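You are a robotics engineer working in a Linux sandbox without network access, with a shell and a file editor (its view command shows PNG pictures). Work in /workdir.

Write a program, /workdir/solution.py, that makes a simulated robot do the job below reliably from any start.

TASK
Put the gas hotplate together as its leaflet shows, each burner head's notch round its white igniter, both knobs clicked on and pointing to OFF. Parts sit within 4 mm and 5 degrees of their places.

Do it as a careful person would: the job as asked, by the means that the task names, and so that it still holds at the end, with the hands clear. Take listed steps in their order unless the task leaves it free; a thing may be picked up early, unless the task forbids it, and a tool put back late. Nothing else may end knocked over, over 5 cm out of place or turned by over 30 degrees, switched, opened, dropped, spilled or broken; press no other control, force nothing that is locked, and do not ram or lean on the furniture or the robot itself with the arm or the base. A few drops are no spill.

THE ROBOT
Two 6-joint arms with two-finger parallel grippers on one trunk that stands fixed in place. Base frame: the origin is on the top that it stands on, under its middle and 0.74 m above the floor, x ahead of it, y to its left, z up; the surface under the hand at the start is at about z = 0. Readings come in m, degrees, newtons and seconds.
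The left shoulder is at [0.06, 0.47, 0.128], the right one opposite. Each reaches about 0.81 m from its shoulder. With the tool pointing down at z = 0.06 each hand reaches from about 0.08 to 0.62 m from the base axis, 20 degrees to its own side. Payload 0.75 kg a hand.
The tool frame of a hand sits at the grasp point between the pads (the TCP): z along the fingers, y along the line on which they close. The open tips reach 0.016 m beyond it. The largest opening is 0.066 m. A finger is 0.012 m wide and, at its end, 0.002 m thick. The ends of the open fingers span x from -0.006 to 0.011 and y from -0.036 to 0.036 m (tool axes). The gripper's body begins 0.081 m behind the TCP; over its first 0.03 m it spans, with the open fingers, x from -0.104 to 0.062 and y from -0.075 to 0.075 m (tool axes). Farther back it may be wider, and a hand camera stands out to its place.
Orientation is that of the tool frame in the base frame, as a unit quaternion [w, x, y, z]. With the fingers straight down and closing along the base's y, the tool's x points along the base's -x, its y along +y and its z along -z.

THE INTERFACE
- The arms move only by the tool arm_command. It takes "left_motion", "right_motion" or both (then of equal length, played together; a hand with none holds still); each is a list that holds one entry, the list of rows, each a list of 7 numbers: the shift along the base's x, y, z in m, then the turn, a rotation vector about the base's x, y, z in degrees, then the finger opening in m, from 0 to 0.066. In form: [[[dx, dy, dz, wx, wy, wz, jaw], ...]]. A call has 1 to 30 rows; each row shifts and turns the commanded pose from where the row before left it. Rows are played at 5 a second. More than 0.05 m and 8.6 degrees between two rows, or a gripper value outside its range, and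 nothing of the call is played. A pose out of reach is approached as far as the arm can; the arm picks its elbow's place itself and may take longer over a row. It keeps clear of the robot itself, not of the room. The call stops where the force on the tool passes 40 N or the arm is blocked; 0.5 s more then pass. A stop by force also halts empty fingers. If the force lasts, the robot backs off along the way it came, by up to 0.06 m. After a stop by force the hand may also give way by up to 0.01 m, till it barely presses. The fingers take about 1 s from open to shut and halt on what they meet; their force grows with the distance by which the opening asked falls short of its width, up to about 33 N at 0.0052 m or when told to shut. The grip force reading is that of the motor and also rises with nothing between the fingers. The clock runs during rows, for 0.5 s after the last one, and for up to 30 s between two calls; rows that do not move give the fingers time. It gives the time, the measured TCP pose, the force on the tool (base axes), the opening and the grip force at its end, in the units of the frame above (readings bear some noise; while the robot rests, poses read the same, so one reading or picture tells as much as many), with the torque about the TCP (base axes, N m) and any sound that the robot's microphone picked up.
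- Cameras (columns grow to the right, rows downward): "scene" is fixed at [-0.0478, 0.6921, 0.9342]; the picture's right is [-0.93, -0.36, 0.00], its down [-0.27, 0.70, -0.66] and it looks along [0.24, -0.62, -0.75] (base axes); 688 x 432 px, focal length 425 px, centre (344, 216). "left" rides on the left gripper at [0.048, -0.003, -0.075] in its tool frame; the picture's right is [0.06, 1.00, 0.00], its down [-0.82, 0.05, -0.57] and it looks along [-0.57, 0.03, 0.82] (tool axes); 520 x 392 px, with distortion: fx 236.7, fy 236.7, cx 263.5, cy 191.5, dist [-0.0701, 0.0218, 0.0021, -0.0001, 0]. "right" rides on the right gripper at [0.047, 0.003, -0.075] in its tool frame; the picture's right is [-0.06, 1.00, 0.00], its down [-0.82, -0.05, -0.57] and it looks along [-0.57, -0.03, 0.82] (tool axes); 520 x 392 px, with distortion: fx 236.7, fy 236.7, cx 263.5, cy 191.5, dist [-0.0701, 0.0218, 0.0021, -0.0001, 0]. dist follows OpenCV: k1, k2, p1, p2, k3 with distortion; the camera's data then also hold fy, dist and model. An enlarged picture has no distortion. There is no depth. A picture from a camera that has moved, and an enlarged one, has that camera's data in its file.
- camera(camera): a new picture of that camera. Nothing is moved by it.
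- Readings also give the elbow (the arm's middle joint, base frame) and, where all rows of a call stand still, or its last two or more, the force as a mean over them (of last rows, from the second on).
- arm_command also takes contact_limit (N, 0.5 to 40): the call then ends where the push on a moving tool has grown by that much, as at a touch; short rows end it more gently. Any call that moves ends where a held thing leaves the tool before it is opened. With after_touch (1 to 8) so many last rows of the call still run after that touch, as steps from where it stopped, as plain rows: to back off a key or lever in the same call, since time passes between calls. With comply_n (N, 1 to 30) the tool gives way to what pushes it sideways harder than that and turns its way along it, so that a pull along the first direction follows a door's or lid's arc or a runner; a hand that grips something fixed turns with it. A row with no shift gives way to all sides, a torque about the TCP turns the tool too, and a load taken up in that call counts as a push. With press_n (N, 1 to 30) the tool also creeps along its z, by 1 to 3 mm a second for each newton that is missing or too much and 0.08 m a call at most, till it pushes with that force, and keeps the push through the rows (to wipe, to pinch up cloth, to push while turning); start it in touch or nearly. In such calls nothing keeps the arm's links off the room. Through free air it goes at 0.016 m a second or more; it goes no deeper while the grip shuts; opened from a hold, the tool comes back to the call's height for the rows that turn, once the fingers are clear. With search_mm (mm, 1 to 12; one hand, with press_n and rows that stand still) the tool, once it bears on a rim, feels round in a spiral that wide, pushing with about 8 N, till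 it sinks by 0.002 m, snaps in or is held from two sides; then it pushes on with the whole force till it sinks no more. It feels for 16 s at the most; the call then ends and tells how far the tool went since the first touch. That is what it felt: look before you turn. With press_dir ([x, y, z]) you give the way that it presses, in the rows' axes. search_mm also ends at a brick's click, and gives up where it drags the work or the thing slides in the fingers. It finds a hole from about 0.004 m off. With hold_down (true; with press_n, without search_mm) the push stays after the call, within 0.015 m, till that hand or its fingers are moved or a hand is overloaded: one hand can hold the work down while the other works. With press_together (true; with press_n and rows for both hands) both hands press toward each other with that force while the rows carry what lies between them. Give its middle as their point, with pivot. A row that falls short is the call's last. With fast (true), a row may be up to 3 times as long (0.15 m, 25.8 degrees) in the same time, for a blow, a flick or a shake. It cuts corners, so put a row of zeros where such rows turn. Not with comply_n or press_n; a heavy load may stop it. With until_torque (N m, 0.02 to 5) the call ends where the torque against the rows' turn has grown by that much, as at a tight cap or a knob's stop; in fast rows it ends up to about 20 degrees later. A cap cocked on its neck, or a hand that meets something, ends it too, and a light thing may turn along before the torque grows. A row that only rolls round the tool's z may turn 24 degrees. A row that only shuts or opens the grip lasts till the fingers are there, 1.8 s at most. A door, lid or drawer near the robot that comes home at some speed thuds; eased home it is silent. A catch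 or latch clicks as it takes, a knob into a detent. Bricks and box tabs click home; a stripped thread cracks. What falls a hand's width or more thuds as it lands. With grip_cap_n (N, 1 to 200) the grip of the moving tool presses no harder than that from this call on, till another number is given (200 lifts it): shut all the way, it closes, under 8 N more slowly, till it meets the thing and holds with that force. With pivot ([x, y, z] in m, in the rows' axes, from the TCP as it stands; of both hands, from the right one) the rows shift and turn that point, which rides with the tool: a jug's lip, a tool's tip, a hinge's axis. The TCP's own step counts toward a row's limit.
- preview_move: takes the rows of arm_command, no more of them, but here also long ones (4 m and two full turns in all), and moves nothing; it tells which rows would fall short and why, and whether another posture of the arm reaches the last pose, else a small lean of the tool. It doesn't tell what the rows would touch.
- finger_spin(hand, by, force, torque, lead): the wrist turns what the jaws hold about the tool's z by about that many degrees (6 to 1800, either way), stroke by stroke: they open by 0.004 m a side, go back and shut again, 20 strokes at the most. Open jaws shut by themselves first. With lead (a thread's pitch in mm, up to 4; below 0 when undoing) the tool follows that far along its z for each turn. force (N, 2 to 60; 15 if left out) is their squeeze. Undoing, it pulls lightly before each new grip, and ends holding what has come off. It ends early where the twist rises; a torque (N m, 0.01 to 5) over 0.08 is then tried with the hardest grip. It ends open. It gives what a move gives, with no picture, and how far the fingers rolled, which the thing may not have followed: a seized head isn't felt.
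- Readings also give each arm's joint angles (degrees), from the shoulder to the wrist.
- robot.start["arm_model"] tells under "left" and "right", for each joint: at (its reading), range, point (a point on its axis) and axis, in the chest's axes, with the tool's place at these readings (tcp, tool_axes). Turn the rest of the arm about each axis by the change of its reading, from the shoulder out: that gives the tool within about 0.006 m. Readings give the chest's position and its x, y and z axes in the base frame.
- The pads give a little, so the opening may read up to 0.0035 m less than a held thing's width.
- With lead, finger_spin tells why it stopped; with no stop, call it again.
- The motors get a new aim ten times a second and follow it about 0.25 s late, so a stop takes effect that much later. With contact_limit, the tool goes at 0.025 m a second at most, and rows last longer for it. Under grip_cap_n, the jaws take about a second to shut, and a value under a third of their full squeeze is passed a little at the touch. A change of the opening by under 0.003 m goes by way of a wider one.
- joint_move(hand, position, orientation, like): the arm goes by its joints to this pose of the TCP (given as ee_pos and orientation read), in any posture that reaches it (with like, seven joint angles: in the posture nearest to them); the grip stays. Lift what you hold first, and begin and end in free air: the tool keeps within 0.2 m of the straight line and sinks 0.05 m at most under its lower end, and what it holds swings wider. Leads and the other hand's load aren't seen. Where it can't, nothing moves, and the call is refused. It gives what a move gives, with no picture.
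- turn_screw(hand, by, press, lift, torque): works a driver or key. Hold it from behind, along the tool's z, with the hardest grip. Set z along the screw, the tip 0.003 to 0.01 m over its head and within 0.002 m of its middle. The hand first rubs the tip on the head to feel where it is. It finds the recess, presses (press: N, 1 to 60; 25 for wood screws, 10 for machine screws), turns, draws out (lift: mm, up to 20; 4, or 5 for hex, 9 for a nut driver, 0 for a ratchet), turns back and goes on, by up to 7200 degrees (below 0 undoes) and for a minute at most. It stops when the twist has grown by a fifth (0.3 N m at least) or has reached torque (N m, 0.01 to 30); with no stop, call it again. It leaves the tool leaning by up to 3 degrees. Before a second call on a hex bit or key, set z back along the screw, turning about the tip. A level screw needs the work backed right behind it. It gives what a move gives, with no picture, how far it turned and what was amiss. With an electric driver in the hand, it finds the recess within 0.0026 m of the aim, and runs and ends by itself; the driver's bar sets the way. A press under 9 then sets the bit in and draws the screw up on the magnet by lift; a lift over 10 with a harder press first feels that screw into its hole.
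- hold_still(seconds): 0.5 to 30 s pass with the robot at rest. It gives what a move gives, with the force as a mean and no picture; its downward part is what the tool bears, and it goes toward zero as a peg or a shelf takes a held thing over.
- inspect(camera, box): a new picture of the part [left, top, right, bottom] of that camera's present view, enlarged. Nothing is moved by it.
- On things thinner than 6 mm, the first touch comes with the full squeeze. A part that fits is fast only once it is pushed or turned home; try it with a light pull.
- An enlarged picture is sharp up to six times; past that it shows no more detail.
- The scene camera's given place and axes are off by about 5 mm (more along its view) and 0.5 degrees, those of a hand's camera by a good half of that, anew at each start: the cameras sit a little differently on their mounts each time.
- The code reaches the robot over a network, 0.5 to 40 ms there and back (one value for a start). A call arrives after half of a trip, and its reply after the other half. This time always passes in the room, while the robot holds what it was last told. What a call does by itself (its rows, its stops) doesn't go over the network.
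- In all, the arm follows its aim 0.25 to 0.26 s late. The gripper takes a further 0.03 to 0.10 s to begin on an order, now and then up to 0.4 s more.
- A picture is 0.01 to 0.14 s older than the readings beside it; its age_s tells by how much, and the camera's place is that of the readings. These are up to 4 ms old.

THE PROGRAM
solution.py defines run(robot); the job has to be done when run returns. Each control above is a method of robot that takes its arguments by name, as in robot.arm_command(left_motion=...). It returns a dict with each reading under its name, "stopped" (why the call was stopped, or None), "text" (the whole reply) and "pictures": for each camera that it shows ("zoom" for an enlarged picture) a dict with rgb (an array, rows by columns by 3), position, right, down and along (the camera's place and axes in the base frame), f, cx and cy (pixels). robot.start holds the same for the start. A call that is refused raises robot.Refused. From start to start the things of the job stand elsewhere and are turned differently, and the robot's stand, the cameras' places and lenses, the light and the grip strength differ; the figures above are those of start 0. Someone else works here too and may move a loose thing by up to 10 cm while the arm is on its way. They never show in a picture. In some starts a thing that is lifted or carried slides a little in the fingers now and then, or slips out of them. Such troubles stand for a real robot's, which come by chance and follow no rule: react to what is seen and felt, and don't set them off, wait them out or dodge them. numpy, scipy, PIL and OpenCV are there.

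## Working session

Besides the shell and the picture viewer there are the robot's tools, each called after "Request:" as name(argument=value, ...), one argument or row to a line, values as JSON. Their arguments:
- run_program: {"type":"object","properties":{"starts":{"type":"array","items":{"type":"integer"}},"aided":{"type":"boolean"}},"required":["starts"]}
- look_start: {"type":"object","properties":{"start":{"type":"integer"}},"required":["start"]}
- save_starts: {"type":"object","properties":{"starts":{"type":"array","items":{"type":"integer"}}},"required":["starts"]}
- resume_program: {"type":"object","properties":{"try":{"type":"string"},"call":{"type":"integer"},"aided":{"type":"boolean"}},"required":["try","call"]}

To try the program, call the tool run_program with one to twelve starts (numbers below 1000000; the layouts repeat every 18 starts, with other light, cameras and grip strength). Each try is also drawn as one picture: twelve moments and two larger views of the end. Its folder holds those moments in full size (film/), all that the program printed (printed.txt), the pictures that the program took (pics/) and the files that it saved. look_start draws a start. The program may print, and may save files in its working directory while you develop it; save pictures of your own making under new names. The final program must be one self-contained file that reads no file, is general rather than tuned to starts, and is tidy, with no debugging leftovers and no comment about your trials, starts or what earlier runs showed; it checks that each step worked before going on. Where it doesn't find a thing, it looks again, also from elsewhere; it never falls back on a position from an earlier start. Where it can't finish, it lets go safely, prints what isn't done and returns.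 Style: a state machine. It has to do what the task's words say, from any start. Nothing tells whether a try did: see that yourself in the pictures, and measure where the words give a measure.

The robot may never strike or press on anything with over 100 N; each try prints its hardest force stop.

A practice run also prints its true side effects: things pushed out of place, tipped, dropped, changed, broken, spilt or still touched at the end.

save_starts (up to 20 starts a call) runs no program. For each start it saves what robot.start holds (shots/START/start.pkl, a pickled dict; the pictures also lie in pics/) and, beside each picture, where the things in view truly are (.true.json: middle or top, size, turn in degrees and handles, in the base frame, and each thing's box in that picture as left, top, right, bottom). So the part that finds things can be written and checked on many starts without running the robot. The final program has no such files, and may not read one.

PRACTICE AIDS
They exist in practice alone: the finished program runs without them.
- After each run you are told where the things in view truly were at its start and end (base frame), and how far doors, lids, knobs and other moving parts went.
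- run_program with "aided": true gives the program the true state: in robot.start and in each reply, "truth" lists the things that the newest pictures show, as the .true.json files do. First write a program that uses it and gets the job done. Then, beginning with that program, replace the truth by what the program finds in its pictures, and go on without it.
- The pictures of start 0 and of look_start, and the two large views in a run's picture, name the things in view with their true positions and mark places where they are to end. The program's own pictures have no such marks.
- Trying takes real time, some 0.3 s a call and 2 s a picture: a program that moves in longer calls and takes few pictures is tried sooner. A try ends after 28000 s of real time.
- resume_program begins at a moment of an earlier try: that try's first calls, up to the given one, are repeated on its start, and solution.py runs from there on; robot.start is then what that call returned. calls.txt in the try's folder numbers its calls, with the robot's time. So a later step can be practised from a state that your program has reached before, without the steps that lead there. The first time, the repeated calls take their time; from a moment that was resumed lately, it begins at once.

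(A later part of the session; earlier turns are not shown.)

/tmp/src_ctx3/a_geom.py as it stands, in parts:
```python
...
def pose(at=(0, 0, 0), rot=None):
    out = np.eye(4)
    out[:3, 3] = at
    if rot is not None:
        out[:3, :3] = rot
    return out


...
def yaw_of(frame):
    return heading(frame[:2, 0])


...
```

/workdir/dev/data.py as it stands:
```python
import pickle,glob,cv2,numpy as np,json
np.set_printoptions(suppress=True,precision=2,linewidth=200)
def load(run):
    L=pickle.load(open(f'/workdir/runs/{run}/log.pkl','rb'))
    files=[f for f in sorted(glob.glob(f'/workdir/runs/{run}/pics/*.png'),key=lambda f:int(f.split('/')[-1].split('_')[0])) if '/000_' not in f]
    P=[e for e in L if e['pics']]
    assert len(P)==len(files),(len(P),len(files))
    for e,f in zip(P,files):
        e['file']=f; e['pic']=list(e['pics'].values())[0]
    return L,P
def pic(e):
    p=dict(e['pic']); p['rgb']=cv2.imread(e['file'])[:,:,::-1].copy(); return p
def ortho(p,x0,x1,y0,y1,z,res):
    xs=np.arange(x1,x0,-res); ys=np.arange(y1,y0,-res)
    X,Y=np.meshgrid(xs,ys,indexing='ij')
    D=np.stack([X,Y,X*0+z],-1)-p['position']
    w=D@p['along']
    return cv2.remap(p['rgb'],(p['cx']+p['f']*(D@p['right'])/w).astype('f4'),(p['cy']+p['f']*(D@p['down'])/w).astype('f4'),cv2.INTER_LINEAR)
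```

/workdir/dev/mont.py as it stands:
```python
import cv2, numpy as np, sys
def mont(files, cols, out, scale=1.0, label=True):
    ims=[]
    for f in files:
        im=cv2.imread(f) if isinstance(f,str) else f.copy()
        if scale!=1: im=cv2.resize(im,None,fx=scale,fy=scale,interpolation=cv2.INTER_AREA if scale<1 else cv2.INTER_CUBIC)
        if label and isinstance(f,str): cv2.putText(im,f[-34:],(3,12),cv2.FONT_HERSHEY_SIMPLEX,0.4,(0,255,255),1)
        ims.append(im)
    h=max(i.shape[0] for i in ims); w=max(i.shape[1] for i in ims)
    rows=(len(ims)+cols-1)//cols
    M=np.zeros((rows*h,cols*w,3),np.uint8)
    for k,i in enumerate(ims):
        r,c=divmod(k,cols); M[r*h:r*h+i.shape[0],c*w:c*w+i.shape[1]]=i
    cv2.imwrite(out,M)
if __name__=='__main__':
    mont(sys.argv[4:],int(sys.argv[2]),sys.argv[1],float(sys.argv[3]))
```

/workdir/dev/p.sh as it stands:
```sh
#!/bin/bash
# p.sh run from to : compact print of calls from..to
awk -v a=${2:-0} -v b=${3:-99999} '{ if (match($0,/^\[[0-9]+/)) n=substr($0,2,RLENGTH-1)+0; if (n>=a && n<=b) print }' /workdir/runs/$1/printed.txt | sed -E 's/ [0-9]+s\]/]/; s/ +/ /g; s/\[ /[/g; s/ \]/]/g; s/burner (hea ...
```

```bash
cd /workdir && cat src/j_states.py
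```

```text
# --------------------------------------------------------------------------
# The state machine
# --------------------------------------------------------------------------

# Where a hand looks for parts from: angle and radius round its shoulder, height and pitch.
STATIONS = [(0, 170, 240, 5), (0, 310, 240, 5), (8, 420, 240, 12), (35, 300, 240, 5),
            (60, 180, 240, 8), (85, 230, 240, 12)]
MORE_STATIONS = [(-25, 220, 240, 5), (30, 430, 240, 5), (-10, 480, 220, 10), (75, 380, 240, 5),
                 (50, 440, 240, 5), (15, 520, 200, 10), (0, 170, 240, -20), (60, 170, 240, -20)]
BURNERS = {1: "left", -1: "right"}
MOST_ERRANDS = 60
MOST_SETBACKS = 25


class State(Enum):
    LOCATE = auto()
    CALIBRATE = auto()
    SURVEY = auto()
    CHOOSE = auto()
    APPROACH = auto()
    GRASP = auto()
    CARRY = auto()
    PUT_DOWN = auto()
    ALIGN = auto()
    INSERT = auto()
    CLICK = auto()
    WITHDRAW = auto()
    RELEASE = auto()
    VERIFY = auto()
    CHECK = auto()
    RECOVER = auto()
    SET_ASIDE = auto()
    FINISH = auto()
    DONE = auto()


class Assembly:
    """Each state is the method of its name, which returns the next state or raises Trouble."""

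    def __init__(self, robot):
        self.bench = Bench(robot)
        self.errand = None
        self.calibrated = False
        self.checked = PAN        # the step before which all that is seated was last looked over
        self.shaken = False       # whether something may have shifted its parts since
        self.astray = False       # whether a hand has not found the hotplate in its place
        self.errands = self.setbacks = self.vain_surveys = 0

    def run(self):
        state = State.LOCATE
        while state is not State.DONE:
            try:
                state = getattr(self, state.name.lower())()
            except Exception as trouble:    # whatever it is, the hands have to end safe
                print(f"{state.name}: {trouble}")
                self.setbacks += 1
                state = State.RECOVER if self.setbacks < MOST_SETBACKS + 4 else State.FINISH

    def locate(self):
        """Finds the hotplate and the leaflet's board."""
        bench = self.bench
        self.calibrated = self.astray = False
        for arm in bench.arms:
            bench.park(arm)
        if not any(map(bench.find_plate, bench.lookouts())):
            self.vain_surveys += 1
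            return State.LOCATE if self.vain_surveys < 2 else State.FINISH
        if not any(map(bench.find_leaflet, bench.lookouts())):
            print("No leaflet's board is to be seen behind the hotplate.")
        return State.CALIBRATE

    def calibrate(self):
        """Learns the errors of the arms and cameras from views of the hotplate."""
        bench = self.bench
        sightings = [bench.sight_plate(arm) for arm in bench.arms]
        if min(map(len, sightings)) < 3 or bench.calibrate(sum(sightings, [])) > 3:
            raise Trouble("the hands' cameras do not agree on the hotplate")
        bench.scene_agrees = any(bench.correct_scene_camera() for _ in bench.lookouts())
        any(map(bench.find_leaflet, bench.lookouts(scene=bench.scene_agrees)))
        self.calibrated = True
        return State.SURVEY

    def survey(self):
        """Looks for the lacking parts: where they are likely, all round, and on the hotplate."""
        bench = self.bench
        bench.follow_hints()
        for stations in (STATIONS, MORE_STATIONS):
            for arm in bench.arms:
                bench.sweep(arm, stations)
            bench.follow_hints()
        bench.hints = [(kind, apply(bench.plate, (x, burner * 110, 0)))
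                       for kind in bench.lacking()[:1] for burner in BURNERS for x in (10, -110)]
        bench.follow_hints()
        self.vain_surveys += bool(bench.lacking())
        return State.CHOOSE

    def choose(self):
        """Picks the next errand for the leaflet's first unfinished step."""
        bench = self.bench
        self.errand = None
        if self.errands >= MOST_ERRANDS or self.setbacks >= MOST_SETBACKS:
            return State.FINISH
        if self.astray or bench.plate_has_moved():
            return State.LOCATE
        kind = self.step()
        tidy = all(part.burner or part.lies_flat for part in bench.parts)
        if kind is not self.checked or (self.shaken and tidy):
            return State.CHECK
        if not kind:
            return State.FINISH
        burners = [burner for other, burner in self.undone() if other is kind]
        self.errand = first_roomy(options(bench, kind, burners))
        if not self.errand:
            return State.SURVEY if bench.lacking() and self.vain_surveys < 3 else State.FINISH
        self.errands += 1
        self.errand.arm.sounds = ""
        return State.APPROACH

    def approach(self):
        """Comes down over the part, measuring it anew at each height."""
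        bench, errand = self.bench, self.errand
        arm, part, kind = errand.arm, errand.part, errand.part.kind
        flat, part.burner = part.lies_flat, 0
        fingers = apply(part.frame @ errand.tool, hand_points(errand.hold.width))
        top = apply(part.frame, np.vstack(kind.shape.hulls))[:, 2].max() - fingers[:, 2].min()
        top = min(top, 25)
        bench.call_on(arm)
        if foot_clearance(part.frame @ errand.tool, arm.OPEN) < 25:
            arm.jaw = errand.hold.opening
        bench.travel(arm, raised(part.frame @ errand.tool, 70))
        for height, reach in ((70, 20), (top + 22, 5), (top + 5, 3)):
            if height < top + 10:
                arm.set_jaw(errand.hold.opening)
            arm.approach(raised(part.frame @ errand.tool, height), within=height / 15)
            view = arm.look(around(kind, part.frame, reach + 5))
            fit = measure(view, kind, part.frame, reach, LYING if flat else LOOSE, reach > 10)
            if fit.support < (0.55 if flat else 0.45):
                raise Trouble(f"the {kind.name} is not where it was")
            flat = flat and tilt_of(fit.frame) < 5
            part.frame = levelled(fit.frame) if flat else fit.frame
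            if reach > 10 and errand.has_worsened(bench):
                return State.CHOOSE
        return State.GRASP

    def grasp(self):
        """Lowers the fingers round the part, shuts them and lifts it a little."""
        errand = self.errand
        arm, part = errand.arm, errand.part
        goal = part.frame @ errand.tool
        arm.settle(goal, 0.6)
        arm.lower(goal, push=4, steer_to=0)
        if -arm.miss(goal)[2] > (3 if part.lies_flat else 6):
            raise Trouble(f"the fingers do not get round the {part.kind.name}")
        arm.set_jaw(errand.hold.width + 4)
        arm.set_jaw(0)
        if not errand.gap_fits():
            raise Trouble(f"the fingers have missed the {part.kind.name}")
        arm.grip = inv(arm.tool) @ part.frame
        if errand.clicked():
            return State.CLICK
        self.bench.draw_out(arm, part)
        arm.rise(25)
        self.look_at_load(most_askew=10 if errand.burner or part.lies_flat else 30)
        return State.CARRY

    def carry(self):
        errand = self.errand
        self.bench.travel(errand.arm, errand.goal(), errand.part)
        if not errand.gap_fits():
            raise Trouble(f"the {errand.part.kind.name} has left the fingers")
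        return State.ALIGN if errand.burner else State.PUT_DOWN

    def put_down(self):
        """Lowers the part till the worktop bears it."""
        errand = self.errand
        arm, kind = errand.arm, errand.part.kind
        seen = measure_load(arm, kind)
        goal = errand.goal()
        hanging = -apply(goal @ arm.grip, np.vstack(kind.shape.hulls))[:, 2].min()
        arm.approach(raised(goal, max(hanging, 0) + 10 if seen else 2 * kind.radius), within=1.5)
        arm.lower(raised(goal, -10), push=4, steer_to=15)
        return State.RELEASE

    def align(self):
        """Lines the part up just over its place, by views that show both."""
        errand = self.errand
        arm, kind = errand.arm, errand.part.kind
        depth = kind.entry - kind.seat[1]
        for height in (None, depth + 14, depth + 4):
            if height:
                arm.approach(raised(errand.goal(), height), within=1)
            views = [arm.look(), self.look_at_load(most_askew=12)]
            for view in views:
                view.hide(kind.shape.hulls, arm.tool @ arm.grip, margin=1)
            self.astray = not self.bench.take_bearings(arm, views)
            if self.astray:
                raise Trouble("the hotplate is not where it was")
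        return State.INSERT

    def insert(self):
        """Lowers the part into its place. If it keeps catching, the aim is varied a little."""
        errand = self.errand
        arm, kind = errand.arm, errand.part.kind
        shift = turn(z=135 * errand.misses) @ (0.25 * errand.misses, 0, 0)
        goal = pose(shift) @ errand.goal()
        for nudges, push in ((8, 5), (2, 9)):
            arm.settle(goal, kind.play / 2, nudges)
            arm.lower(raised(goal, -4), push, steer_to=kind.guided - kind.seat[1] + 4)
            miss = arm.miss(goal)
            slant = 0.7 * kind.radius * np.radians(norm(miss[3:5]))
            if -miss[2] - slant < (7 if kind is KNOB else 2):
                errand.misses = 0
                return State.CLICK if kind is KNOB else State.RELEASE
        return State.WITHDRAW

    def click(self):
        """Pushes the knob home and sets it to OFF. If no click is heard, a light pull tells."""
        errand = self.errand
        arm = errand.arm
        for push in (8, 18):
            if push < 10 or not errand.clicked():
                arm.lower(raised(errand.goal(), -6), push)
        if not errand.clicked():
            try:
                arm.rise(5, pull=8)
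                return State.WITHDRAW
            except Stuck:
                errand.fast = True
        for _ in range(5):
            twist = arm.miss(errand.goal())[5]
            if abs(twist) > 1:
                arm.move(moved(arm.tool, np.array([0, 0, 0, 0, 0, twist])))
        return State.RELEASE

    def withdraw(self):
        """Lifts a part that has not gone in, to line it up anew."""
        errand = self.errand
        errand.arm.rise(20)
        errand.misses += 1
        if errand.misses > 5:
            raise Trouble(f"the {errand.part.kind.name} does not go in")
        return State.ALIGN

    def release(self):
        """Opens the fingers, no further than they have room to, and lifts them off."""
        errand = self.errand
        arm, part, hold = errand.arm, errand.part, errand.hold
        if arm.grip is not None:
            if hold.cant and errand.burner:    # the inner finger is to stay off the cap
                arm.nudge(arm.tool @ pose(2 * unit(arm.grip[:3, 3] * (0, -1, 0))))
            part.frame, arm.grip = levelled(arm.tool @ arm.grip), None
            arm.set_jaw(max(hold.width, arm.gap) + 3.5)
        if self.bench.clearance(apply(arm.tool, hand_points(hold.opening)), part) < 1:
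            arm.rise(7)
        arm.set_jaw(hold.opening)
        arm.rise(30)
        return State.VERIFY

    def verify(self):
        """Looks whether the part has stayed where it was put."""
        bench, errand = self.bench, self.errand
        arm, part, kind = errand.arm, errand.part, errand.part.kind
        arm.jaw = arm.OPEN
        arm.move(arm.drawn_in(raised(arm.tool, 25), np.inf))
        if errand.burner:
            view = arm.look(box=AHEAD)
            view.hide(kind.shape.hulls, errand.target, margin=4)
            bench.take_bearings(arm, [view])
        view = arm.look(around(kind, errand.target, 12))
        fit = measure_tipped(view, kind, errand.target, 10, errand.target)
        if fit.support < 0.6:
            errand.fast, arm.sounds = False, ""
            raise Trouble(f"the {kind.name} has not stayed where it was put")
        part.frame = fit.frame
        if errand.burner and in_place(kind, part.frame, errand.target, most_twist=3):
            part.burner = errand.burner
        elif errand.clicked() and errand.misses < 3:
            errand.misses += 1
            return State.APPROACH
        elif errand.clicked():
            part.burner = errand.burner
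        return State.CHOOSE

    def check(self):
        """Looks over all that is seated; what is out of place is done again."""
        bench = self.bench
        for burner, side in BURNERS.items():
            for part in bench.misplaced(burner):
                print(f"The {side} {part.kind.name} does not sit right.")
                if part.kind is not KNOB:    # a knob is fast, and is not forced off
                    part.burner = 0
        self.checked, self.shaken = self.step(), False
        return State.CHOOSE

    def recover(self):
        """After a setback: sets down what is held, or clears the hand and looks for the part."""
        bench, errand = self.bench, self.errand
        if not self.calibrated:
            return State.LOCATE if self.setbacks < MOST_SETBACKS else State.FINISH
        if not errand:
            return State.CHOOSE
        arm, part = errand.arm, errand.part
        errand.setbacks += 1
        if errand.clicked() and errand.setbacks < 3:
            return State.RELEASE
        if arm.grip is not None:
            arm.set_jaw(0)
        held = arm.grip is not None and errand.gap_fits()
        bench.mishaps.append((errand.target if held else part.frame) @ errand.tool)
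        place = (part.frame if arm.grip is None else arm.tool @ arm.grip)[:3, 3]
        self.shaken |= PLATE.solid(*apply(inv(bench.plate), np.r_[place[:2], 0])) < part.kind.radius
        if held and errand.setbacks == 1:
            return State.SET_ASIDE
        if held and errand.setbacks == 2:
            arm.let_down()
        arm.grip, self.errand = None, None
        bench.forget(part, place)
        arm.set_jaw(max(arm.jaw, errand.hold.opening))
        arm.rise(25)
        return State.SURVEY

    def set_aside(self):
        """Gives up the errand, to put the part on the worktop and take it anew."""
        bench, errand = self.bench, self.errand
        arm, part = errand.arm, errand.part
        spots = [spot @ pose(rot=turn(z=yaw))
                 for spot in free_spots(bench, part, [arm]) for yaw in range(0, 360, 45)]
        if part.lies_flat and (norm(arm.miss(part.frame @ errand.tool)[:2]) < 30 or not spots):
            spots = [levelled(part.frame)]
        errand.target = min(spots, key=lambda spot: awkwardness(
            bench, arm, part, spot @ errand.tool, errand.hold.opening))
        errand.burner = 0
        arm.rise(12)
        return State.CARRY

    def finish(self):
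        """Lets go of anything still held, takes the hands aside and tells what is not done."""
        for arm in self.bench.arms:
            for step in (arm.let_down, arm.let_go, lambda: self.bench.park(arm)):
                try:
                    step()
                except Exception as trouble:    # the remaining steps are still worth taking
                    print(f"FINISH, {arm.side} hand: {trouble}")
        for kind, burner in self.undone():
            print(f"Not done: the {BURNERS[burner]} {kind.name}.")
        return State.DONE

    def undone(self):
        """The (kind, burner) still to be seated, in the leaflet's order."""
        return [(kind, burner) for kind in LEAFLET_ORDER for burner in BURNERS
                if not self.bench.seated(kind, burner)]

    def step(self):
        """The kind of part whose turn it is; None once all are seated."""
        return next((kind for kind, _ in self.undone()), None)

    def look_at_load(self, most_askew):
        """Measures how the part sits in the hand, and gives the view of it."""
        errand, kind = self.errand, self.errand.part.kind
        view = measure_load(errand.arm, kind)
        if not view or errand.askew() > most_askew:
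            raise Trouble(f"the {kind.name} does not sit right in the hand")
        return view


def run(robot):
    Assembly(robot).run()
```

```bash
cd /workdir && W=220 dev/p.sh 037_start369 1150 1360 | cut -c1-220
```

```text
[1150] meas knob sup 0.97 194 at [258.2 22.5 65.5] yaw -8.9 tilt 0.4 d [-0. -0.1 -0. 0. 0.4 -9.5] | T [-3.7 -0.5 -1.] yaw 0.1 tilt 0
[1150] off target [-0. -0.1 -0. 0. 0.4 -9.5] seated 0
[1150] APPROACH knob right burner 1 from [258. 23. 65.] to [258. 23. 66.] cost 6.78 lean 0 yaws -39 -29
[1152] meas knob sup 0.95 194 at [258. 22.6 64.4] yaw -8.9 tilt 0.3 d [-0.2 0.1 -1. -0.3 -0.3 0.] | T [-4. -0.3 -2.1] yaw 0.1 tilt 0
[1157] meas knob sup 0.95 194 at [258. 22.6 64.8] yaw -8.6 tilt 0.2 d [-0. -0. 0.4 0.1 0.1 0.3] | T [-4. -0.4 -1.7] yaw 0.4 tilt 0
[1162] meas knob sup 0.96 194 at [258.2 22.5 65.1] yaw -8.7 tilt 0.1 d [0.2 -0.1 0.3 0. -0.1 -0.1] | T [-3.8 -0.5 -1.4] yaw 0.3 tilt 0
[1162] GRASP
[1186] lower 27.0/-1 24.4/2 21.7/2 20.2/1 19.2/2 18.9/1 18.4/2 14.6/2 14.5/1 12.3/1 11.3/1 9.6/1 9.3/1 8.9/1 8.4/2 6.5/2 3.1/2 2.7/2 1.5/2 -1.6/2 stray 1.48
[1188] CLICK
[1193] lower 5.6/0 5.6/9 5.6/11 stray 0.1
[1196] miss [0.89 -0.42 0.39 -0.11 -0.7 0.67] gap 34.4
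[1196] RELEASE
[1200] rise 0.0/2 2.0/-2 4.0/-3 8.2/-2 stray 1.23
[1206] rise 0.0/-3 2.8/-3 6.1/-3 14.2/-3 22.6/-3 30.4/-3 stray 1.22
[1206] VERIFY
[1208] bearings True 1 sup 0.92 144 [0.3 -0.09 0.66 -0.01 0.02 -0.2]
[1209] meas knob sup 0.97 195 at [258.2 22.6 65.4] yaw -8.9 tilt 0.2 d [-0. 0. -0.1 -0.1 0.2 -9.4] | T [-3.7 -0.4 -1.1] yaw 0.1 tilt 0
[1209] off target [-0. 0. -0.1 -0.1 0.2 -9.4] seated 0
[1209] APPROACH knob right burner 1 from [258. 23. 65.] to [258. 23. 66.] cost 6.78 lean 0 yaws -39 -29
[1212] meas knob sup 0.94 193 at [257.8 22.6 64.4] yaw -8.7 tilt 0.3 d [-0.4 -0. -1. -0.1 0. 0.2] | T [-4.1 -0.4 -2.1] yaw 0.3 tilt 0
[1216] meas knob sup 0.94 194 at [257.8 22.3 64.8] yaw -8.7 tilt 0.2 d [-0. -0.3 0.4 0.1 -0.1 -0.] | T [-4.2 -0.7 -1.7] yaw 0.3 tilt 0
[1221] meas knob sup 0.95 194 at [258. 22.6 64.9] yaw -8.8 tilt 0.2 d [0.2 0.3 0.2 0. 0.1 -0.1] | T [-4. -0.4 -1.6] yaw 0.2 tilt 0
[1221] GRASP
[1237] lower 28.4/2 28.2/0 26.5/2 25.4/2 20.4/2 20.2/0 20.0/1 19.5/2 16.0/2 15.7/1 15.3/1 11.9/2 10.1/2 7.0/-0 2.7/0 1.6/1 -0.8/2 stray 1.48
[1239] CLICK
[1244] lower 5.4/2 5.3/13 stray 0.01
[1247] miss [-0.16 0.39 0.84 0.31 -0.52 0.61] gap 34.0
[1247] RELEASE
[1254] rise 0.0/0 3.2/-0 5.8/-3 10.9/-3 18.4/-3 28.9/-3 stray 1.05
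[1254] VERIFY
[1256] bearings True 1 sup 0.92 142 [0.36 0.16 1.19 0.02 0.02 -0.14]
[1257] meas knob sup 0.97 195 at [258.2 22.5 65.6] yaw -8.8 tilt 0.2 d [0. -0.1 0.1 -0.1 0.2 -9.4] | T [-3.7 -0.5 -0.9] yaw 0.2 tilt 0
[1257] off target [0. -0.1 0.1 -0.1 0.2 -9.4] seated 0
[1257] APPROACH knob right burner 1 from [258. 23. 66.] to [258. 23. 66.] cost 6.78 lean 0 yaws -39 -29
[1259] meas knob sup 0.95 194 at [257.9 22.6 64.6] yaw -8.6 tilt 0.3 d [-0.4 0.1 -1. -0.1 0. 0.1] | T [-4.1 -0.4 -1.9] yaw 0.4 tilt 0
[1264] meas knob sup 0.95 194 at [257.9 22.7 64.8] yaw -8.6 tilt 0.2 d [0. 0.1 0.3 0.1 -0.1 0.] | T [-4.1 -0.3 -1.7] yaw 0.4 tilt 0
[1269] meas knob sup 0.96 194 at [257.9 22.5 64.8] yaw -8.6 tilt 0.2 d [0. -0.3 -0. -0.1 -0.1 -0.] | T [-4.1 -0.5 -1.7] yaw 0.4 tilt 0
[1269] GRASP
[1284] lower 28.2/2 26.6/1 26.2/2 20.7/1 20.3/2 18.3/2 16.4/2 12.4/2 11.0/2 10.7/2 8.7/3 5.9/2 2.7/2 2.3/2 0.8/1 0.1/2 stray 1.86
[1286] CLICK
[1293] lower 5.3/1 5.2/7 5.2/15 stray 0.0
[1295] miss [0.43 -0.08 0.77 0.12 -0.3 0.97] gap 34.1
[1295] RELEASE
[1302] rise 0.0/1 2.9/-1 5.9/-2 9.8/-3 18.9/-3 29.6/-3 stray 0.95
[1302] VERIFY
[1304] bearings True 1 sup 0.91 142 [0.51 -0.03 0.97 0.02 0.04 -0.08]
[1305] meas knob sup 0.97 194 at [258.2 22.5 65.5] yaw -8.9 tilt 0.2 d [-0. -0.1 0. -0.1 0.2 -9.4] | T [-3.7 -0.5 -1.] yaw 0.1 tilt 0
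[1305] off target [-0. -0.1 0. -0.1 0.2 -9.4] seated 1
[1305] CHOOSE
[1306] plate moved False sup 0.84 439 [0.19 1.05 -0.84 -0.06 0.05 0.13]
[1306] CHECK
[1310] bearings True 1 sup 0.9 138 [0.15 0.24 0.95 -0.04 -0.01 0.05]
[1311] meas knob sup 0.88 113 at [258. 22.6 66.] yaw -9.0 tilt 0.5 d [-0.2 0.1 0.5 0.3 0.3 -0.2] | T [-3.8 -0.5 -0.5] yaw -0.0 tilt 0
[1312] meas grate sup 0.91 345 at [365.4 22.9 57.3] yaw 90.6 tilt 0.2 d [0.1 0.2 0.6 0.1 0.2 -0.] | T [-3.5 0.9 0.3] yaw 0.6 tilt 0
[1313] meas cap sup 0.96 145 at [367.2 24.7 76.5] yaw -29.5 tilt 2.1 d [0.2 0.1 -0.4 0.2 -2.1 0.] | T [-4. 0.8 -0.] yaw 0.0 tilt 0
[1314] meas head sup 1.0 55 at [367.1 23.8 61.6] yaw 0.7 tilt 0.5 d [0.1 0.1 -0. 0.3 0.5 0.] | T [-2.9 0.8 -0.4] yaw 0.7 tilt 0
[1315] meas pan sup 0.93 234 at [367. 23. 53.4] yaw -59.4 tilt 0.2 d [0.1 0.1 0.4 -0. -0.3 0.] | T [-4.1 1. 0.4] yaw 0.0 tilt 0
[1317] bearings True 1 sup 0.94 140 [0.25 -0.49 -0.58 0.07 0.07 -0.02]
[1318] meas knob sup 0.9 153 at [258. 22.4 65.6] yaw -8.6 tilt 0.5 d [-0.2 -0.1 0.1 -0.2 0.3 0.3] | T [-3.9 -0.5 -0.9] yaw 0.4 tilt 0
[1319] meas grate sup 0.92 329 at [365.2 22.2 57.3] yaw 90.7 tilt 0.4 d [-0.1 -0.5 0.6 -0.2 0.3 0.1] | T [-3.7 0.3 0.3] yaw 0.7 tilt 0
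[1320] meas cap sup 0.76 152 at [367.6 24.7 75.4] yaw -29.4 tilt 3.3 d [0.6 0.1 -1.5 2.8 2.4 0.] | T [-3. 0.5 -1.1] yaw 0.0 tilt 0
[1321] meas head sup 0.98 53 at [367.2 24. 61.] yaw 0.8 tilt 0.8 d [0.2 0.2 -0.6 -0.7 0.5 0.1] | T [-2.7 1.1 -1.] yaw 0.8 tilt 0
[1322] meas pan sup 0.92 219 at [366.9 22.6 53.] yaw -59.4 tilt 0.1 d [0. -0.3 -0. 0.1 -0. 0.] | T [-4.1 0.6 0.] yaw 0.0 tilt 0
[1325] bearings True 1 sup 0.88 148 [-0.19 0.8 -0.38 -0.12 -0. 0.01]
[1326] meas knob sup 0.99 170 at [257.5 22.5 64.8] yaw -8.2 tilt 0.2 d [-0.7 0. -0.7 0.1 0. 0.6] | T [-4.4 -0.5 -1.7] yaw 0.8 tilt 0
[1327] meas grate sup 0.92 322 at [365.2 22.9 56.5] yaw 90.5 tilt 0.2 d [-0. 0.2 -0.2 0.3 0. -0.1] | T [-3.8 0.8 -0.5] yaw 0.5 tilt 0
[1328] meas cap sup 0.9 138 at [367.5 25.7 77.1] yaw -29.4 tilt 1.5 d [0.5 1.2 0.2 2.6 -1.4 0.] | T [-3.6 1.6 0.6] yaw 0.0 tilt 0
[1329] meas head sup 0.89 79 at [366.6 23.7 60.5] yaw 0.4 tilt 0.5 d [-0.3 -0.1 -1.1 0.2 0.4 -0.4] | T [-3.3 0.6 -1.5] yaw 0.4 tilt 0
[1330] meas pan sup 0.95 233 at [366.8 23. 52.7] yaw -59.4 tilt 0.0 d [-0. 0.1 -0.3 0. -0. 0.] | T [-4.2 1. -0.3] yaw 0.0 tilt 0
The left knob does not sit right.
[1334] bearings True 1 sup 0.88 160 [-0.03 -0.41 -0.36 0.03 0.03 -0.03]
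[1335] meas knob sup 0.89 189 at [259.6 -153.4 64.9] yaw 1.1 tilt 0.6 d [-0.3 0.1 -0.2 0.3 0.2 0.3] | T [-2.3 -0.4 -1.6] yaw 1.1 tilt 0
[1336] meas grate sup 0.9 348 at [367.2 -151.4 56.7] yaw 0.6 tilt 0.3 d [-0.3 -0.1 -0. -0.1 0.4 0.1] | T [-1.8 0.6 -0.3] yaw 0.6 tilt 0
[1337] meas cap sup 0.96 146 at [367.5 -154.3 76.8] yaw 105.6 tilt 0.9 d [-0.5 -0.2 0. -0.3 0.2 -0.] | T [-2.6 -0.4 0.3] yaw 0.0 tilt 0
[1338] meas head sup 0.98 56 at [368.3 -152.9 60.1] yaw 0.2 tilt 0.9 d [-0.1 -0.1 -1.1 -0.9 0.8 -0.] | T [-1.6 0.1 -1.9] yaw 0.2 tilt 0
[1339] meas pan sup 0.93 254 at [366.9 -151.9 52.3] yaw 45.6 tilt 0.3 d [-0.4 -0.2 -1. 0.6 -0.2 0.] | T [-2.1 0.1 -0.7] yaw 0.0 tilt 0
[1341] bearings True 1 sup 0.84 144 [0.03 -0.09 0.22 -0.07 0.01 -0.08]
[1342] meas knob sup 1.0 89 at [259.4 -153.8 64.8] yaw 1.7 tilt 0.5 d [-0.4 -0.2 -0.3 0.3 0.1 0.9] | T [-2.5 -0.8 -1.7] yaw 1.7 tilt 0
[1343] meas grate sup 0.92 351 at [367.4 -151.1 56.5] yaw 0.5 tilt 0.3 d [-0.1 0.2 -0.2 0.2 0.4 -0.] | T [-1.6 0.8 -0.5] yaw 0.5 tilt 0
[1344] meas cap sup 0.82 151 at [368.1 -153.2 76.4] yaw 105.6 tilt 2.3 d [0. 1. -0.3 0.6 -0.8 -0.] | T [-2.1 0.6 -0.1] yaw 0.0 tilt 0
[1345] meas head sup 0.98 55 at [368.2 -153.3 61.] yaw 0.1 tilt 0.5 d [-0.2 -0.5 -0.2 -0.5 0.5 -0.1] | T [-1.7 -0.3 -1.] yaw 0.1 tilt 0
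[1346] meas pan sup 0.91 214 at [367. -151.8 52.7] yaw 45.6 tilt 0.1 d [-0.4 -0. -0.6 0.4 0. -0.] | T [-2. 0.2 -0.3] yaw 0.0 tilt 0
[1349] bearings True 1 sup 0.77 175 [-0.36 0.65 0.24 -0.12 -0.25 0.11]
[1350] meas knob sup 0.97 121 at [258.8 -152.9 64.2] yaw 0.7 tilt 0.1 d [-1.1 0.7 -0.9 0.3 -0.5 -0.] | T [-3.2 0.2 -2.3] yaw 0.7 tilt 0
[1351] meas grate sup 0.89 337 at [367.3 -151.3 57.] yaw 0.6 tilt 0.1 d [-0.1 -0. 0.3 0. 0.1 0.1] | T [-1.7 0.7 0.] yaw 0.6 tilt 0
[1352] meas cap sup 0.97 136 at [368.1 -154.3 77.] yaw 105.6 tilt 1.1 d [0. -0.1 0.3 0.1 0.9 0.] | T [-1.9 -0.4 0.5] yaw 0.0 tilt 0
[1353] meas head sup 0.87 84 at [367.8 -152.6 61.1] yaw 0.4 tilt 0.9 d [-0.5 0.2 -0.1 -1.3 -0.5 0.1] | T [-2.3 0.5 -0.9] yaw 0.4 tilt 0
[1354] meas pan sup 0.92 236 at [366.9 -151.7 52.9] yaw 45.6 tilt 0.0 d [-0.5 0.1 -0.4 0.4 -0.1 0.] | T [-2.1 0.3 -0.1] yaw 0.0 tilt 0
[1354] CHOOSE
[1355] plate moved False sup 0.75 1319 [0.91 1.16 -1.59 -0.15 0.17 0.11]
[1355] FINISH
real 1486 s, cpu 88 s, pictures 338
. .
```

```bash
cd /workdir/dev && cat hist.py && python3 hist.py 037_start369 knob | tail -40
```

```text
from core import *
import sys
# hist.py RUN name : changes of the truth of things near the burners
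run,name=sys.argv[1:3]
L=pickle.load(open(f'/workdir/runs/{run}/log.pkl','rb')); N=pickle.load(open(f'/workdir/runs/{run}/notes.pkl','rb'))
S=[m for m in N if m['what']=='state']; last={}
for e in L:
    for t in e.get('truth') or []:
        c=np.array(t['centre'])*1000
        if name in t['name'] and 55<c[2]<90 and e['pics']:
            k=c[1]>20; v=(*c.round(1),t['yaw'],t['tilt'])
            if k not in last or np.abs(np.array(v)-last[k]).max()>0.35:
                s=[m for m in S if m['n']<e['n']][-1]; print(e['n'],s['name'],s['kind'],np.array(v)); last[k]=np.array(v)
1051 verify knob [ 262. -153.   80.  -90.    0.]
1149 verify knob [262.  23.  80. -99.   0.]
```

```bash
cd /workdir && W=260 dev/p.sh 037_start369 1055 1150 | cut -c1-260
```

```text
[1059] meas knob sup 0.89 193 at [189.7 -403. -0.] yaw -120.0 tilt 0.2 d [-0.9 -1.5 -0.1 -0.5 -0.2 0.1] | T [0.7 -1. -0.5] yaw 1.0 tilt 0
[1063] meas knob sup 0.94 194 at [189.6 -403. -0.1] yaw -120.1 tilt 0.2 d [-0.1 -0. -0.1 0.2 0.1 -0.1] | T [0.6 -1. -0.6] yaw 0.9 tilt 0
[1068] meas knob sup 0.92 194 at [189.6 -403.1 -0.4] yaw -120.1 tilt 0.2 d [-0.1 -0.2 -0.2 0.2 0.1 0.1] | T [0.6 -1.2 -0.9] yaw 0.9 tilt 0
[1068] GRASP
[1084] lower 29.4/3 27.5/3 24.6/3 23.6/3 21.4/3 19.5/3 17.9/3 15.7/3 14.2/3 12.6/3 11.2/3 10.0/3 8.0/3 5.1/3 3.1/3 2.3/3 0.0/3 stray 0.99
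[1090] rise 0.0/4 3.9/-4 8.5/-4 15.7/-4 26.0/-4 stray 2.28
[1091] load knob True sup 0.9 0.9 1 at [189.8 -403.5 25.6] d [0.5 -0.4 -0. 0.3 0.1 -0.6] | T [0.9 -1.5 -0.9] yaw 0.5 tilt 0
[1091] grip vs plan [-0.1 0. -0.5 -0.3 -0.1 0.6] gap 35.5
[1091] CARRY
[1094] ALIGN
[1096] load knob True sup 0.96 0.96 1 at [258.6 22.7 109.1] d [-0. 0. -0. -0. 0. 0.] | T [-4.5 -0.2 -1.4] yaw 0.6 tilt 1
[1096] grip vs plan [-0.2 0. -0.4 -0.4 -0.1 0.6] gap 35.5
[1096] bearings True 1 sup 0.94 178 [0.39 0.08 0.82 0.14 0.06 -0.1]
[1101] load knob True sup 0.96 0.96 1 at [258.8 21.9 90.6] d [-0. -0. 0. -0.1 0.1 -0.] | T [-4.1 -0.1 -0.9] yaw 0.3 tilt 0
[1101] grip vs plan [-0.2 0. -0.5 -0.4 -0.1 0.6] gap 35.6
[1101] bearings True 1 sup 0.91 190 [0. -0.13 -0.13 0.04 0.18 -0.01]
[1107] load knob True sup 0.95 0.95 1 at [258.2 21.8 78.2] d [0. 0. -0. 0.1 -0.1 -0.] | T [-3.9 -1.1 -0.3] yaw 0.7 tilt 1
[1107] grip vs plan [-0.1 0. -0.4 -0.4 -0.1 0.6] gap 35.6
[1107] bearings True 1 sup 0.88 189 [0.1 0.15 0.09 0.08 0.11 -0.1]
[1107] miss [-0.02 0.6 -12.76 -0.03 0.17 -0.07] gap 35.6
[1107] INSERT
[1126] REPLY {'heard': 'snap'}
[1131] lower 17.6/-1 17.4/2 14.6/2 12.9/3 12.7/4 12.5/5 11.7/4 10.3/4 8.4/4 6.9/4 5.3/4 4.0/14 stray 1.56
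[1131] miss [0.45 -0.67 0.05 -0.39 0.24 0.39] gap 34.3
[1131] CLICK
[1140] lower 5.9/2 5.9/5 5.9/4 5.8/8 5.8/13 stray 0.1
[1140] miss [0.5 -0.76 0.18 -0.42 0.13 0.5] gap 34.3
[1140] RELEASE
[1147] rise 0.0/1 1.1/-1 4.1/-3 7.2/-2 12.5/-3 28.5/-3 stray 1.84
[1147] VERIFY
[1149] bearings True 1 sup 0.93 148 [-0.1 -0.13 -0.02 -0.05 -0.04 -0.06]
[1150] meas knob sup 0.97 194 at [258.2 22.5 65.5] yaw -8.9 tilt 0.4 d [-0. -0.1 -0. 0. 0.4 -9.5] | T [-3.7 -0.5 -1.] yaw 0.1 tilt 0
[1150] off target [-0. -0.1 -0. 0. 0.4 -9.5] seated 0
[1150] APPROACH knob right burner 1 from [258. 23. 65.] to [258. 23. 66.] cost 6.78 lean 0 yaws -39 -29
```

```bash
cd /workdir/dev && cat > knob_dbg.py <<'E'
from core import *
import sys
run,a,b=sys.argv[1],int(sys.argv[2]),int(sys.argv[3])
L=pickle.load(open(f'/workdir/runs/{run}/log.pkl','rb'))
np.set_printoptions(suppress=True,linewidth=220)
for e in L:
    if a<=e['n']<=b and e['call']=='arm_command':
        side='left' if 'left_motion' in e['args'] else 'right'
        rows=np.array(e['args'][side+'_motion'][0]); s=rows[:,:6].sum(0)
        R=Rotation.from_quat(np.roll(e[side+'_orientation'],-1)).as_matrix()
        print(e['n'],side[0],'cmd',(s[:3]*1000).round(1),s[3:].round(1),'jaw',round(rows[-1,6]*1000,1),'| pos',(np.array(e[side+'_ee_pos'])*1000).round(1),'yaw',round(yaw_of(pose(rot=R)),1),'F',e.get(side+'_mean force'),'T',e[side+'_torque'],'gap',round(e[side+'_finger_gap']*1000,1),e[side+'_gripper_force'],e.get('heard',''))
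E
python3 knob_dbg.py 037_start369 1125 1146; python3 knob_dbg.py 037_start369 1185 1198
```

```text
1125 r cmd [ 0.  -0.  -1.8] [-0. -0. -0.] jaw 0.0 | pos [257.8  22.3  86.4] yaw -32.2 F [-1.53, -2.46, 3.66] T [-0.23, 0.12, -0.02] gap 34.2 29.1 
1126 r cmd [ 0.  -0.  -2.4] [-0.1  0.  -0. ] jaw 0.0 | pos [257.6  21.7  85. ] yaw -32.4 F [-1.23, -1.32, 13.87] T [-0.69, 0.1, -0.05] gap 34.2 29.6 snap
1127 r cmd [-0.  -0.   1.2] [ 0. -0.  0.] jaw 0.0 | pos [257.5  21.7  85. ] yaw -32.4 F [-2.91, -5.35, 9.69] T [-0.45, 0.0, -0.13] gap 34.2 28.9 
1128 r cmd [-0.  -0.   1.2] [0. 0. 0.] jaw 0.0 | pos [257.5  21.7  85. ] yaw -32.5 F [-1.7, -3.11, 8.47] T [-0.27, 0.01, -0.15] gap 34.3 29.1 
1129 r cmd [-0.  -0.   1.2] [0. 0. 0.] jaw 0.0 | pos [257.5  21.7  85. ] yaw -32.7 F [-1.41, -1.77, 8.28] T [-0.41, 0.02, -0.18] gap 34.3 28.9 
1130 r cmd [-0.  -0.   1.2] [0. 0. 0.] jaw 0.0 | pos [257.5  21.7  85. ] yaw -32.7 F [-1.76, -2.25, 5.84] T [-0.52, -0.02, -0.17] gap 34.3 28.9 
1131 r cmd [-0.  -0.   1.2] [0. 0. 0.] jaw 0.0 | pos [257.5  21.7  85. ] yaw -32.7 F [-2.67, -4.1, 1.98] T [-0.19, -0.02, -0.19] gap 34.3 28.6 
1132 r cmd [ 0.  -0.  -1.8] [-0. -0. -0.] jaw 0.0 | pos [257.5  21.7  85. ] yaw -32.7 F [-2.18, -4.81, 4.93] T [-0.23, 0.03, -0.15] gap 34.3 29.0 
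1133 r cmd [ 0.  -0.  -1.8] [-0. -0. -0.] jaw 0.0 | pos [257.5  21.8  85. ] yaw -32.7 F [-4.73, -9.55, 3.72] T [-0.17, -0.03, -0.18] gap 34.3 29.3 
1134 r cmd [ 0.  -0.  -1.8] [-0. -0. -0.] jaw 0.0 | pos [257.5  21.8  84.9] yaw -32.8 F [-3.75, -7.78, 8.05] T [-0.41, 0.01, -0.16] gap 34.3 28.9 
1135 r cmd [ 0.  -0.  -1.8] [-0. -0. -0.] jaw 0.0 | pos [257.5  21.8  84.9] yaw -32.8 F [-1.96, -3.12, 12.52] T [-0.72, 0.09, -0.22] gap 34.3 28.7 
1136 r cmd [-0.  -0.   1.2] [ 0. -0.  0.] jaw 0.0 | pos [257.5  21.8  84.9] yaw -32.8 F [-2.76, -4.05, 11.44] T [-0.61, 0.04, -0.21] gap 34.3 29.1 
1137 r cmd [-0.  -0.   1.2] [ 0. -0.  0.] jaw 0.0 | pos [257.5  21.8  84.9] yaw -32.8 F [-3.47, -5.5, 9.57] T [-0.6, 0.03, -0.23] gap 34.3 28.8 
1138 r cmd [-0.  -0.   1.2] [ 0. -0.  0.] jaw 0.0 | pos [257.5  21.8  84.9] yaw -32.8 F [-0.9, -0.28, 10.6] T [-0.69, 0.1, -0.16] gap 34.3 28.7 
1139 r cmd [-0.  -0.   1.2] [ 0. -0.  0.] jaw 0.0 | pos [257.5  21.8  84.9] yaw -32.8 F [-1.51, -2.08, 7.16] T [-0.52, 0.03, -0.18] gap 34.3 28.4 
1140 r cmd [-0.  -0.   1.2] [ 0. -0.  0.] jaw 0.0 | pos [257.5  21.8  84.9] yaw -32.8 F [-4.12, -6.77, 1.45] T [-0.21, 0.02, -0.15] gap 34.3 28.9 
1141 r cmd [0. 0. 0.] [0. 0. 0.] jaw 41.5 | pos [257.8  21.8  84.5] yaw -32.3 F [-2.93, -5.81, 0.14] T [-0.07, 0.0, -0.02] gap 41.2 0.0 
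1142 r cmd [0. 0. 0.] [0. 0. 0.] jaw 50.0 | pos [258.   21.9  84.1] yaw -32.3 F [-1.06, -1.82, 0.84] T [-0.12, 0.01, 0.02] gap 50.3 0.0 
1143 r cmd [ 0.9  2.2 13.7] [ 1.3 -0.5  0. ] jaw 50.0 | pos [258.9  22.1  85.2] yaw -32.2 F [-0.11, 0.32, -0.74] T [-0.1, 0.03, 0.03] gap 50.3 0.1 
1144 r cmd [-0.8  0.1 11.2] [ 0.9 -0.1 -0.1] jaw 50.0 | pos [258.4  23.7  88.2] yaw -32.4 F [-0.34, -0.5, -2.61] T [0.05, -0.07, 0.02] gap 50.3 0.1 
1145 r cmd [-0.4 -2.1  4.8] [-0.3  0.1  0.3] jaw 50.0 | pos [258.3  22.   91.3] yaw -32.4 F [0.22, 2.75, -2.38] T [0.1, -0.09, -0.02] gap 50.3 0.0 
1146 r cmd [-1.  -0.2  7. ] [0.  0.  0.3] jaw 50.0 | pos [257.6  20.2  96.6] yaw -32.2 F [-0.04, -0.63, -3.22] T [0.14, -0.05, 0.0] gap 50.3 0.1 
1185 r cmd [ 0.1 -0.  -1.8] [0. 0. 0.] jaw 50.0 | pos [258.6  21.8  87.6] yaw -42.4 F [1.13, 2.24, 2.29] T [-0.14, 0.09, -0.02] gap 50.0 0.1 
1186 r cmd [ 0.  -0.1 -1.5] [-0.  0.  0.] jaw 50.0 | pos [258.1  20.7  84.5] yaw -42.4 F [1.62, 2.81, 1.85] T [-0.12, 0.08, 0.03] gap 50.0 0.1 
1187 r cmd [0. 0. 0.] [0. 0. 0.] jaw 42.0 | pos [257.8  20.4  82.4] yaw -42.0 F [1.63, 3.35, 1.85] T [-0.16, 0.04, 0.04] gap 41.7 0.1 
1188 r cmd [0. 0. 0.] [0. 0. 0.] jaw 0.0 | pos [258.6  21.3  82.1] yaw -41.8 F [0.49, 0.49, 0.41] T [-0.07, 0.14, 0.11] gap 35.5 32.8 
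1189 r cmd [ 0.4  0.7 -3.7] [ 0.2 -0.1 -0.1] jaw 0.0 | pos [258.6  21.3  82.1] yaw -41.8 F [1.16, 0.55, 9.37] T [-0.37, 0.25, 0.17] gap 35.5 33.1 
1190 r cmd [ 0.   0.  -1.8] [-0. -0. -0.] jaw 0.0 | pos [258.7  21.3  82.1] yaw -41.8 F [0.9, 0.0, 11.25] T [-0.36, 0.21, 0.21] gap 35.5 33.1 
1191 r cmd [-0.  -0.   1.2] [0. 0. 0.] jaw 0.0 | pos [258.6  21.3  82.1] yaw -41.8 F [0.88, -0.31, 8.83] T [-0.33, 0.18, 0.22] gap 35.5 32.9 
1192 r cmd [-0.  -0.   1.2] [0. 0. 0.] jaw 0.0 | pos [258.6  21.3  82.1] yaw -41.8 F [0.25, -1.88, 6.33] T [-0.28, 0.21, 0.21] gap 35.5 33.3 
1193 r cmd [-0.  -0.   1.2] [0. 0. 0.] jaw 0.0 | pos [258.6  21.3  82.1] yaw -41.8 F [-0.22, -2.61, 4.43] T [-0.17, 0.17, 0.25] gap 35.5 33.1 
1194 r cmd [0.3 0.1 0.4] [ 0.6 -0.3  9.4] jaw 0.0 | pos [257.5  21.7  82.2] yaw -34.6 F [-0.92, -0.6, 6.51] T [0.11, -0.16, -0.47] gap 34.2 32.5 
1195 r cmd [0.1 0.1 0.3] [ 0.2 -0.1  2.1] jaw 0.0 | pos [257.7  21.6  82.3] yaw -33.6 F [0.08, 2.56, 8.45] T [-0.19, 0.02, -0.8] gap 34.2 33.4 
1196 r cmd [0.  0.1 0.3] [ 0.1 -0.   1.1] jaw 0.0 | pos [257.8  21.5  82.3] yaw -33.1 F [0.6, 3.17, 8.51] T [-0.28, 0.11, -0.87] gap 34.4 33.0 
1197 r cmd [0. 0. 0.] [0. 0. 0.] jaw 41.5 | pos [259.   21.3  81.7] yaw -29.8 F [1.06, 2.17, 2.13] T [-0.09, 0.09, -0.02] gap 41.4 0.0 
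1198 r cmd [ 0.7  1.6 12.7] [ 1.2 -0.5  0. ] jaw 41.5 | pos [258.8  21.8  83.8] yaw -29.3 F [-1.86, -4.06, -2.42] T [0.11, -0.1, -0.04] gap 41.4 0.0 
```

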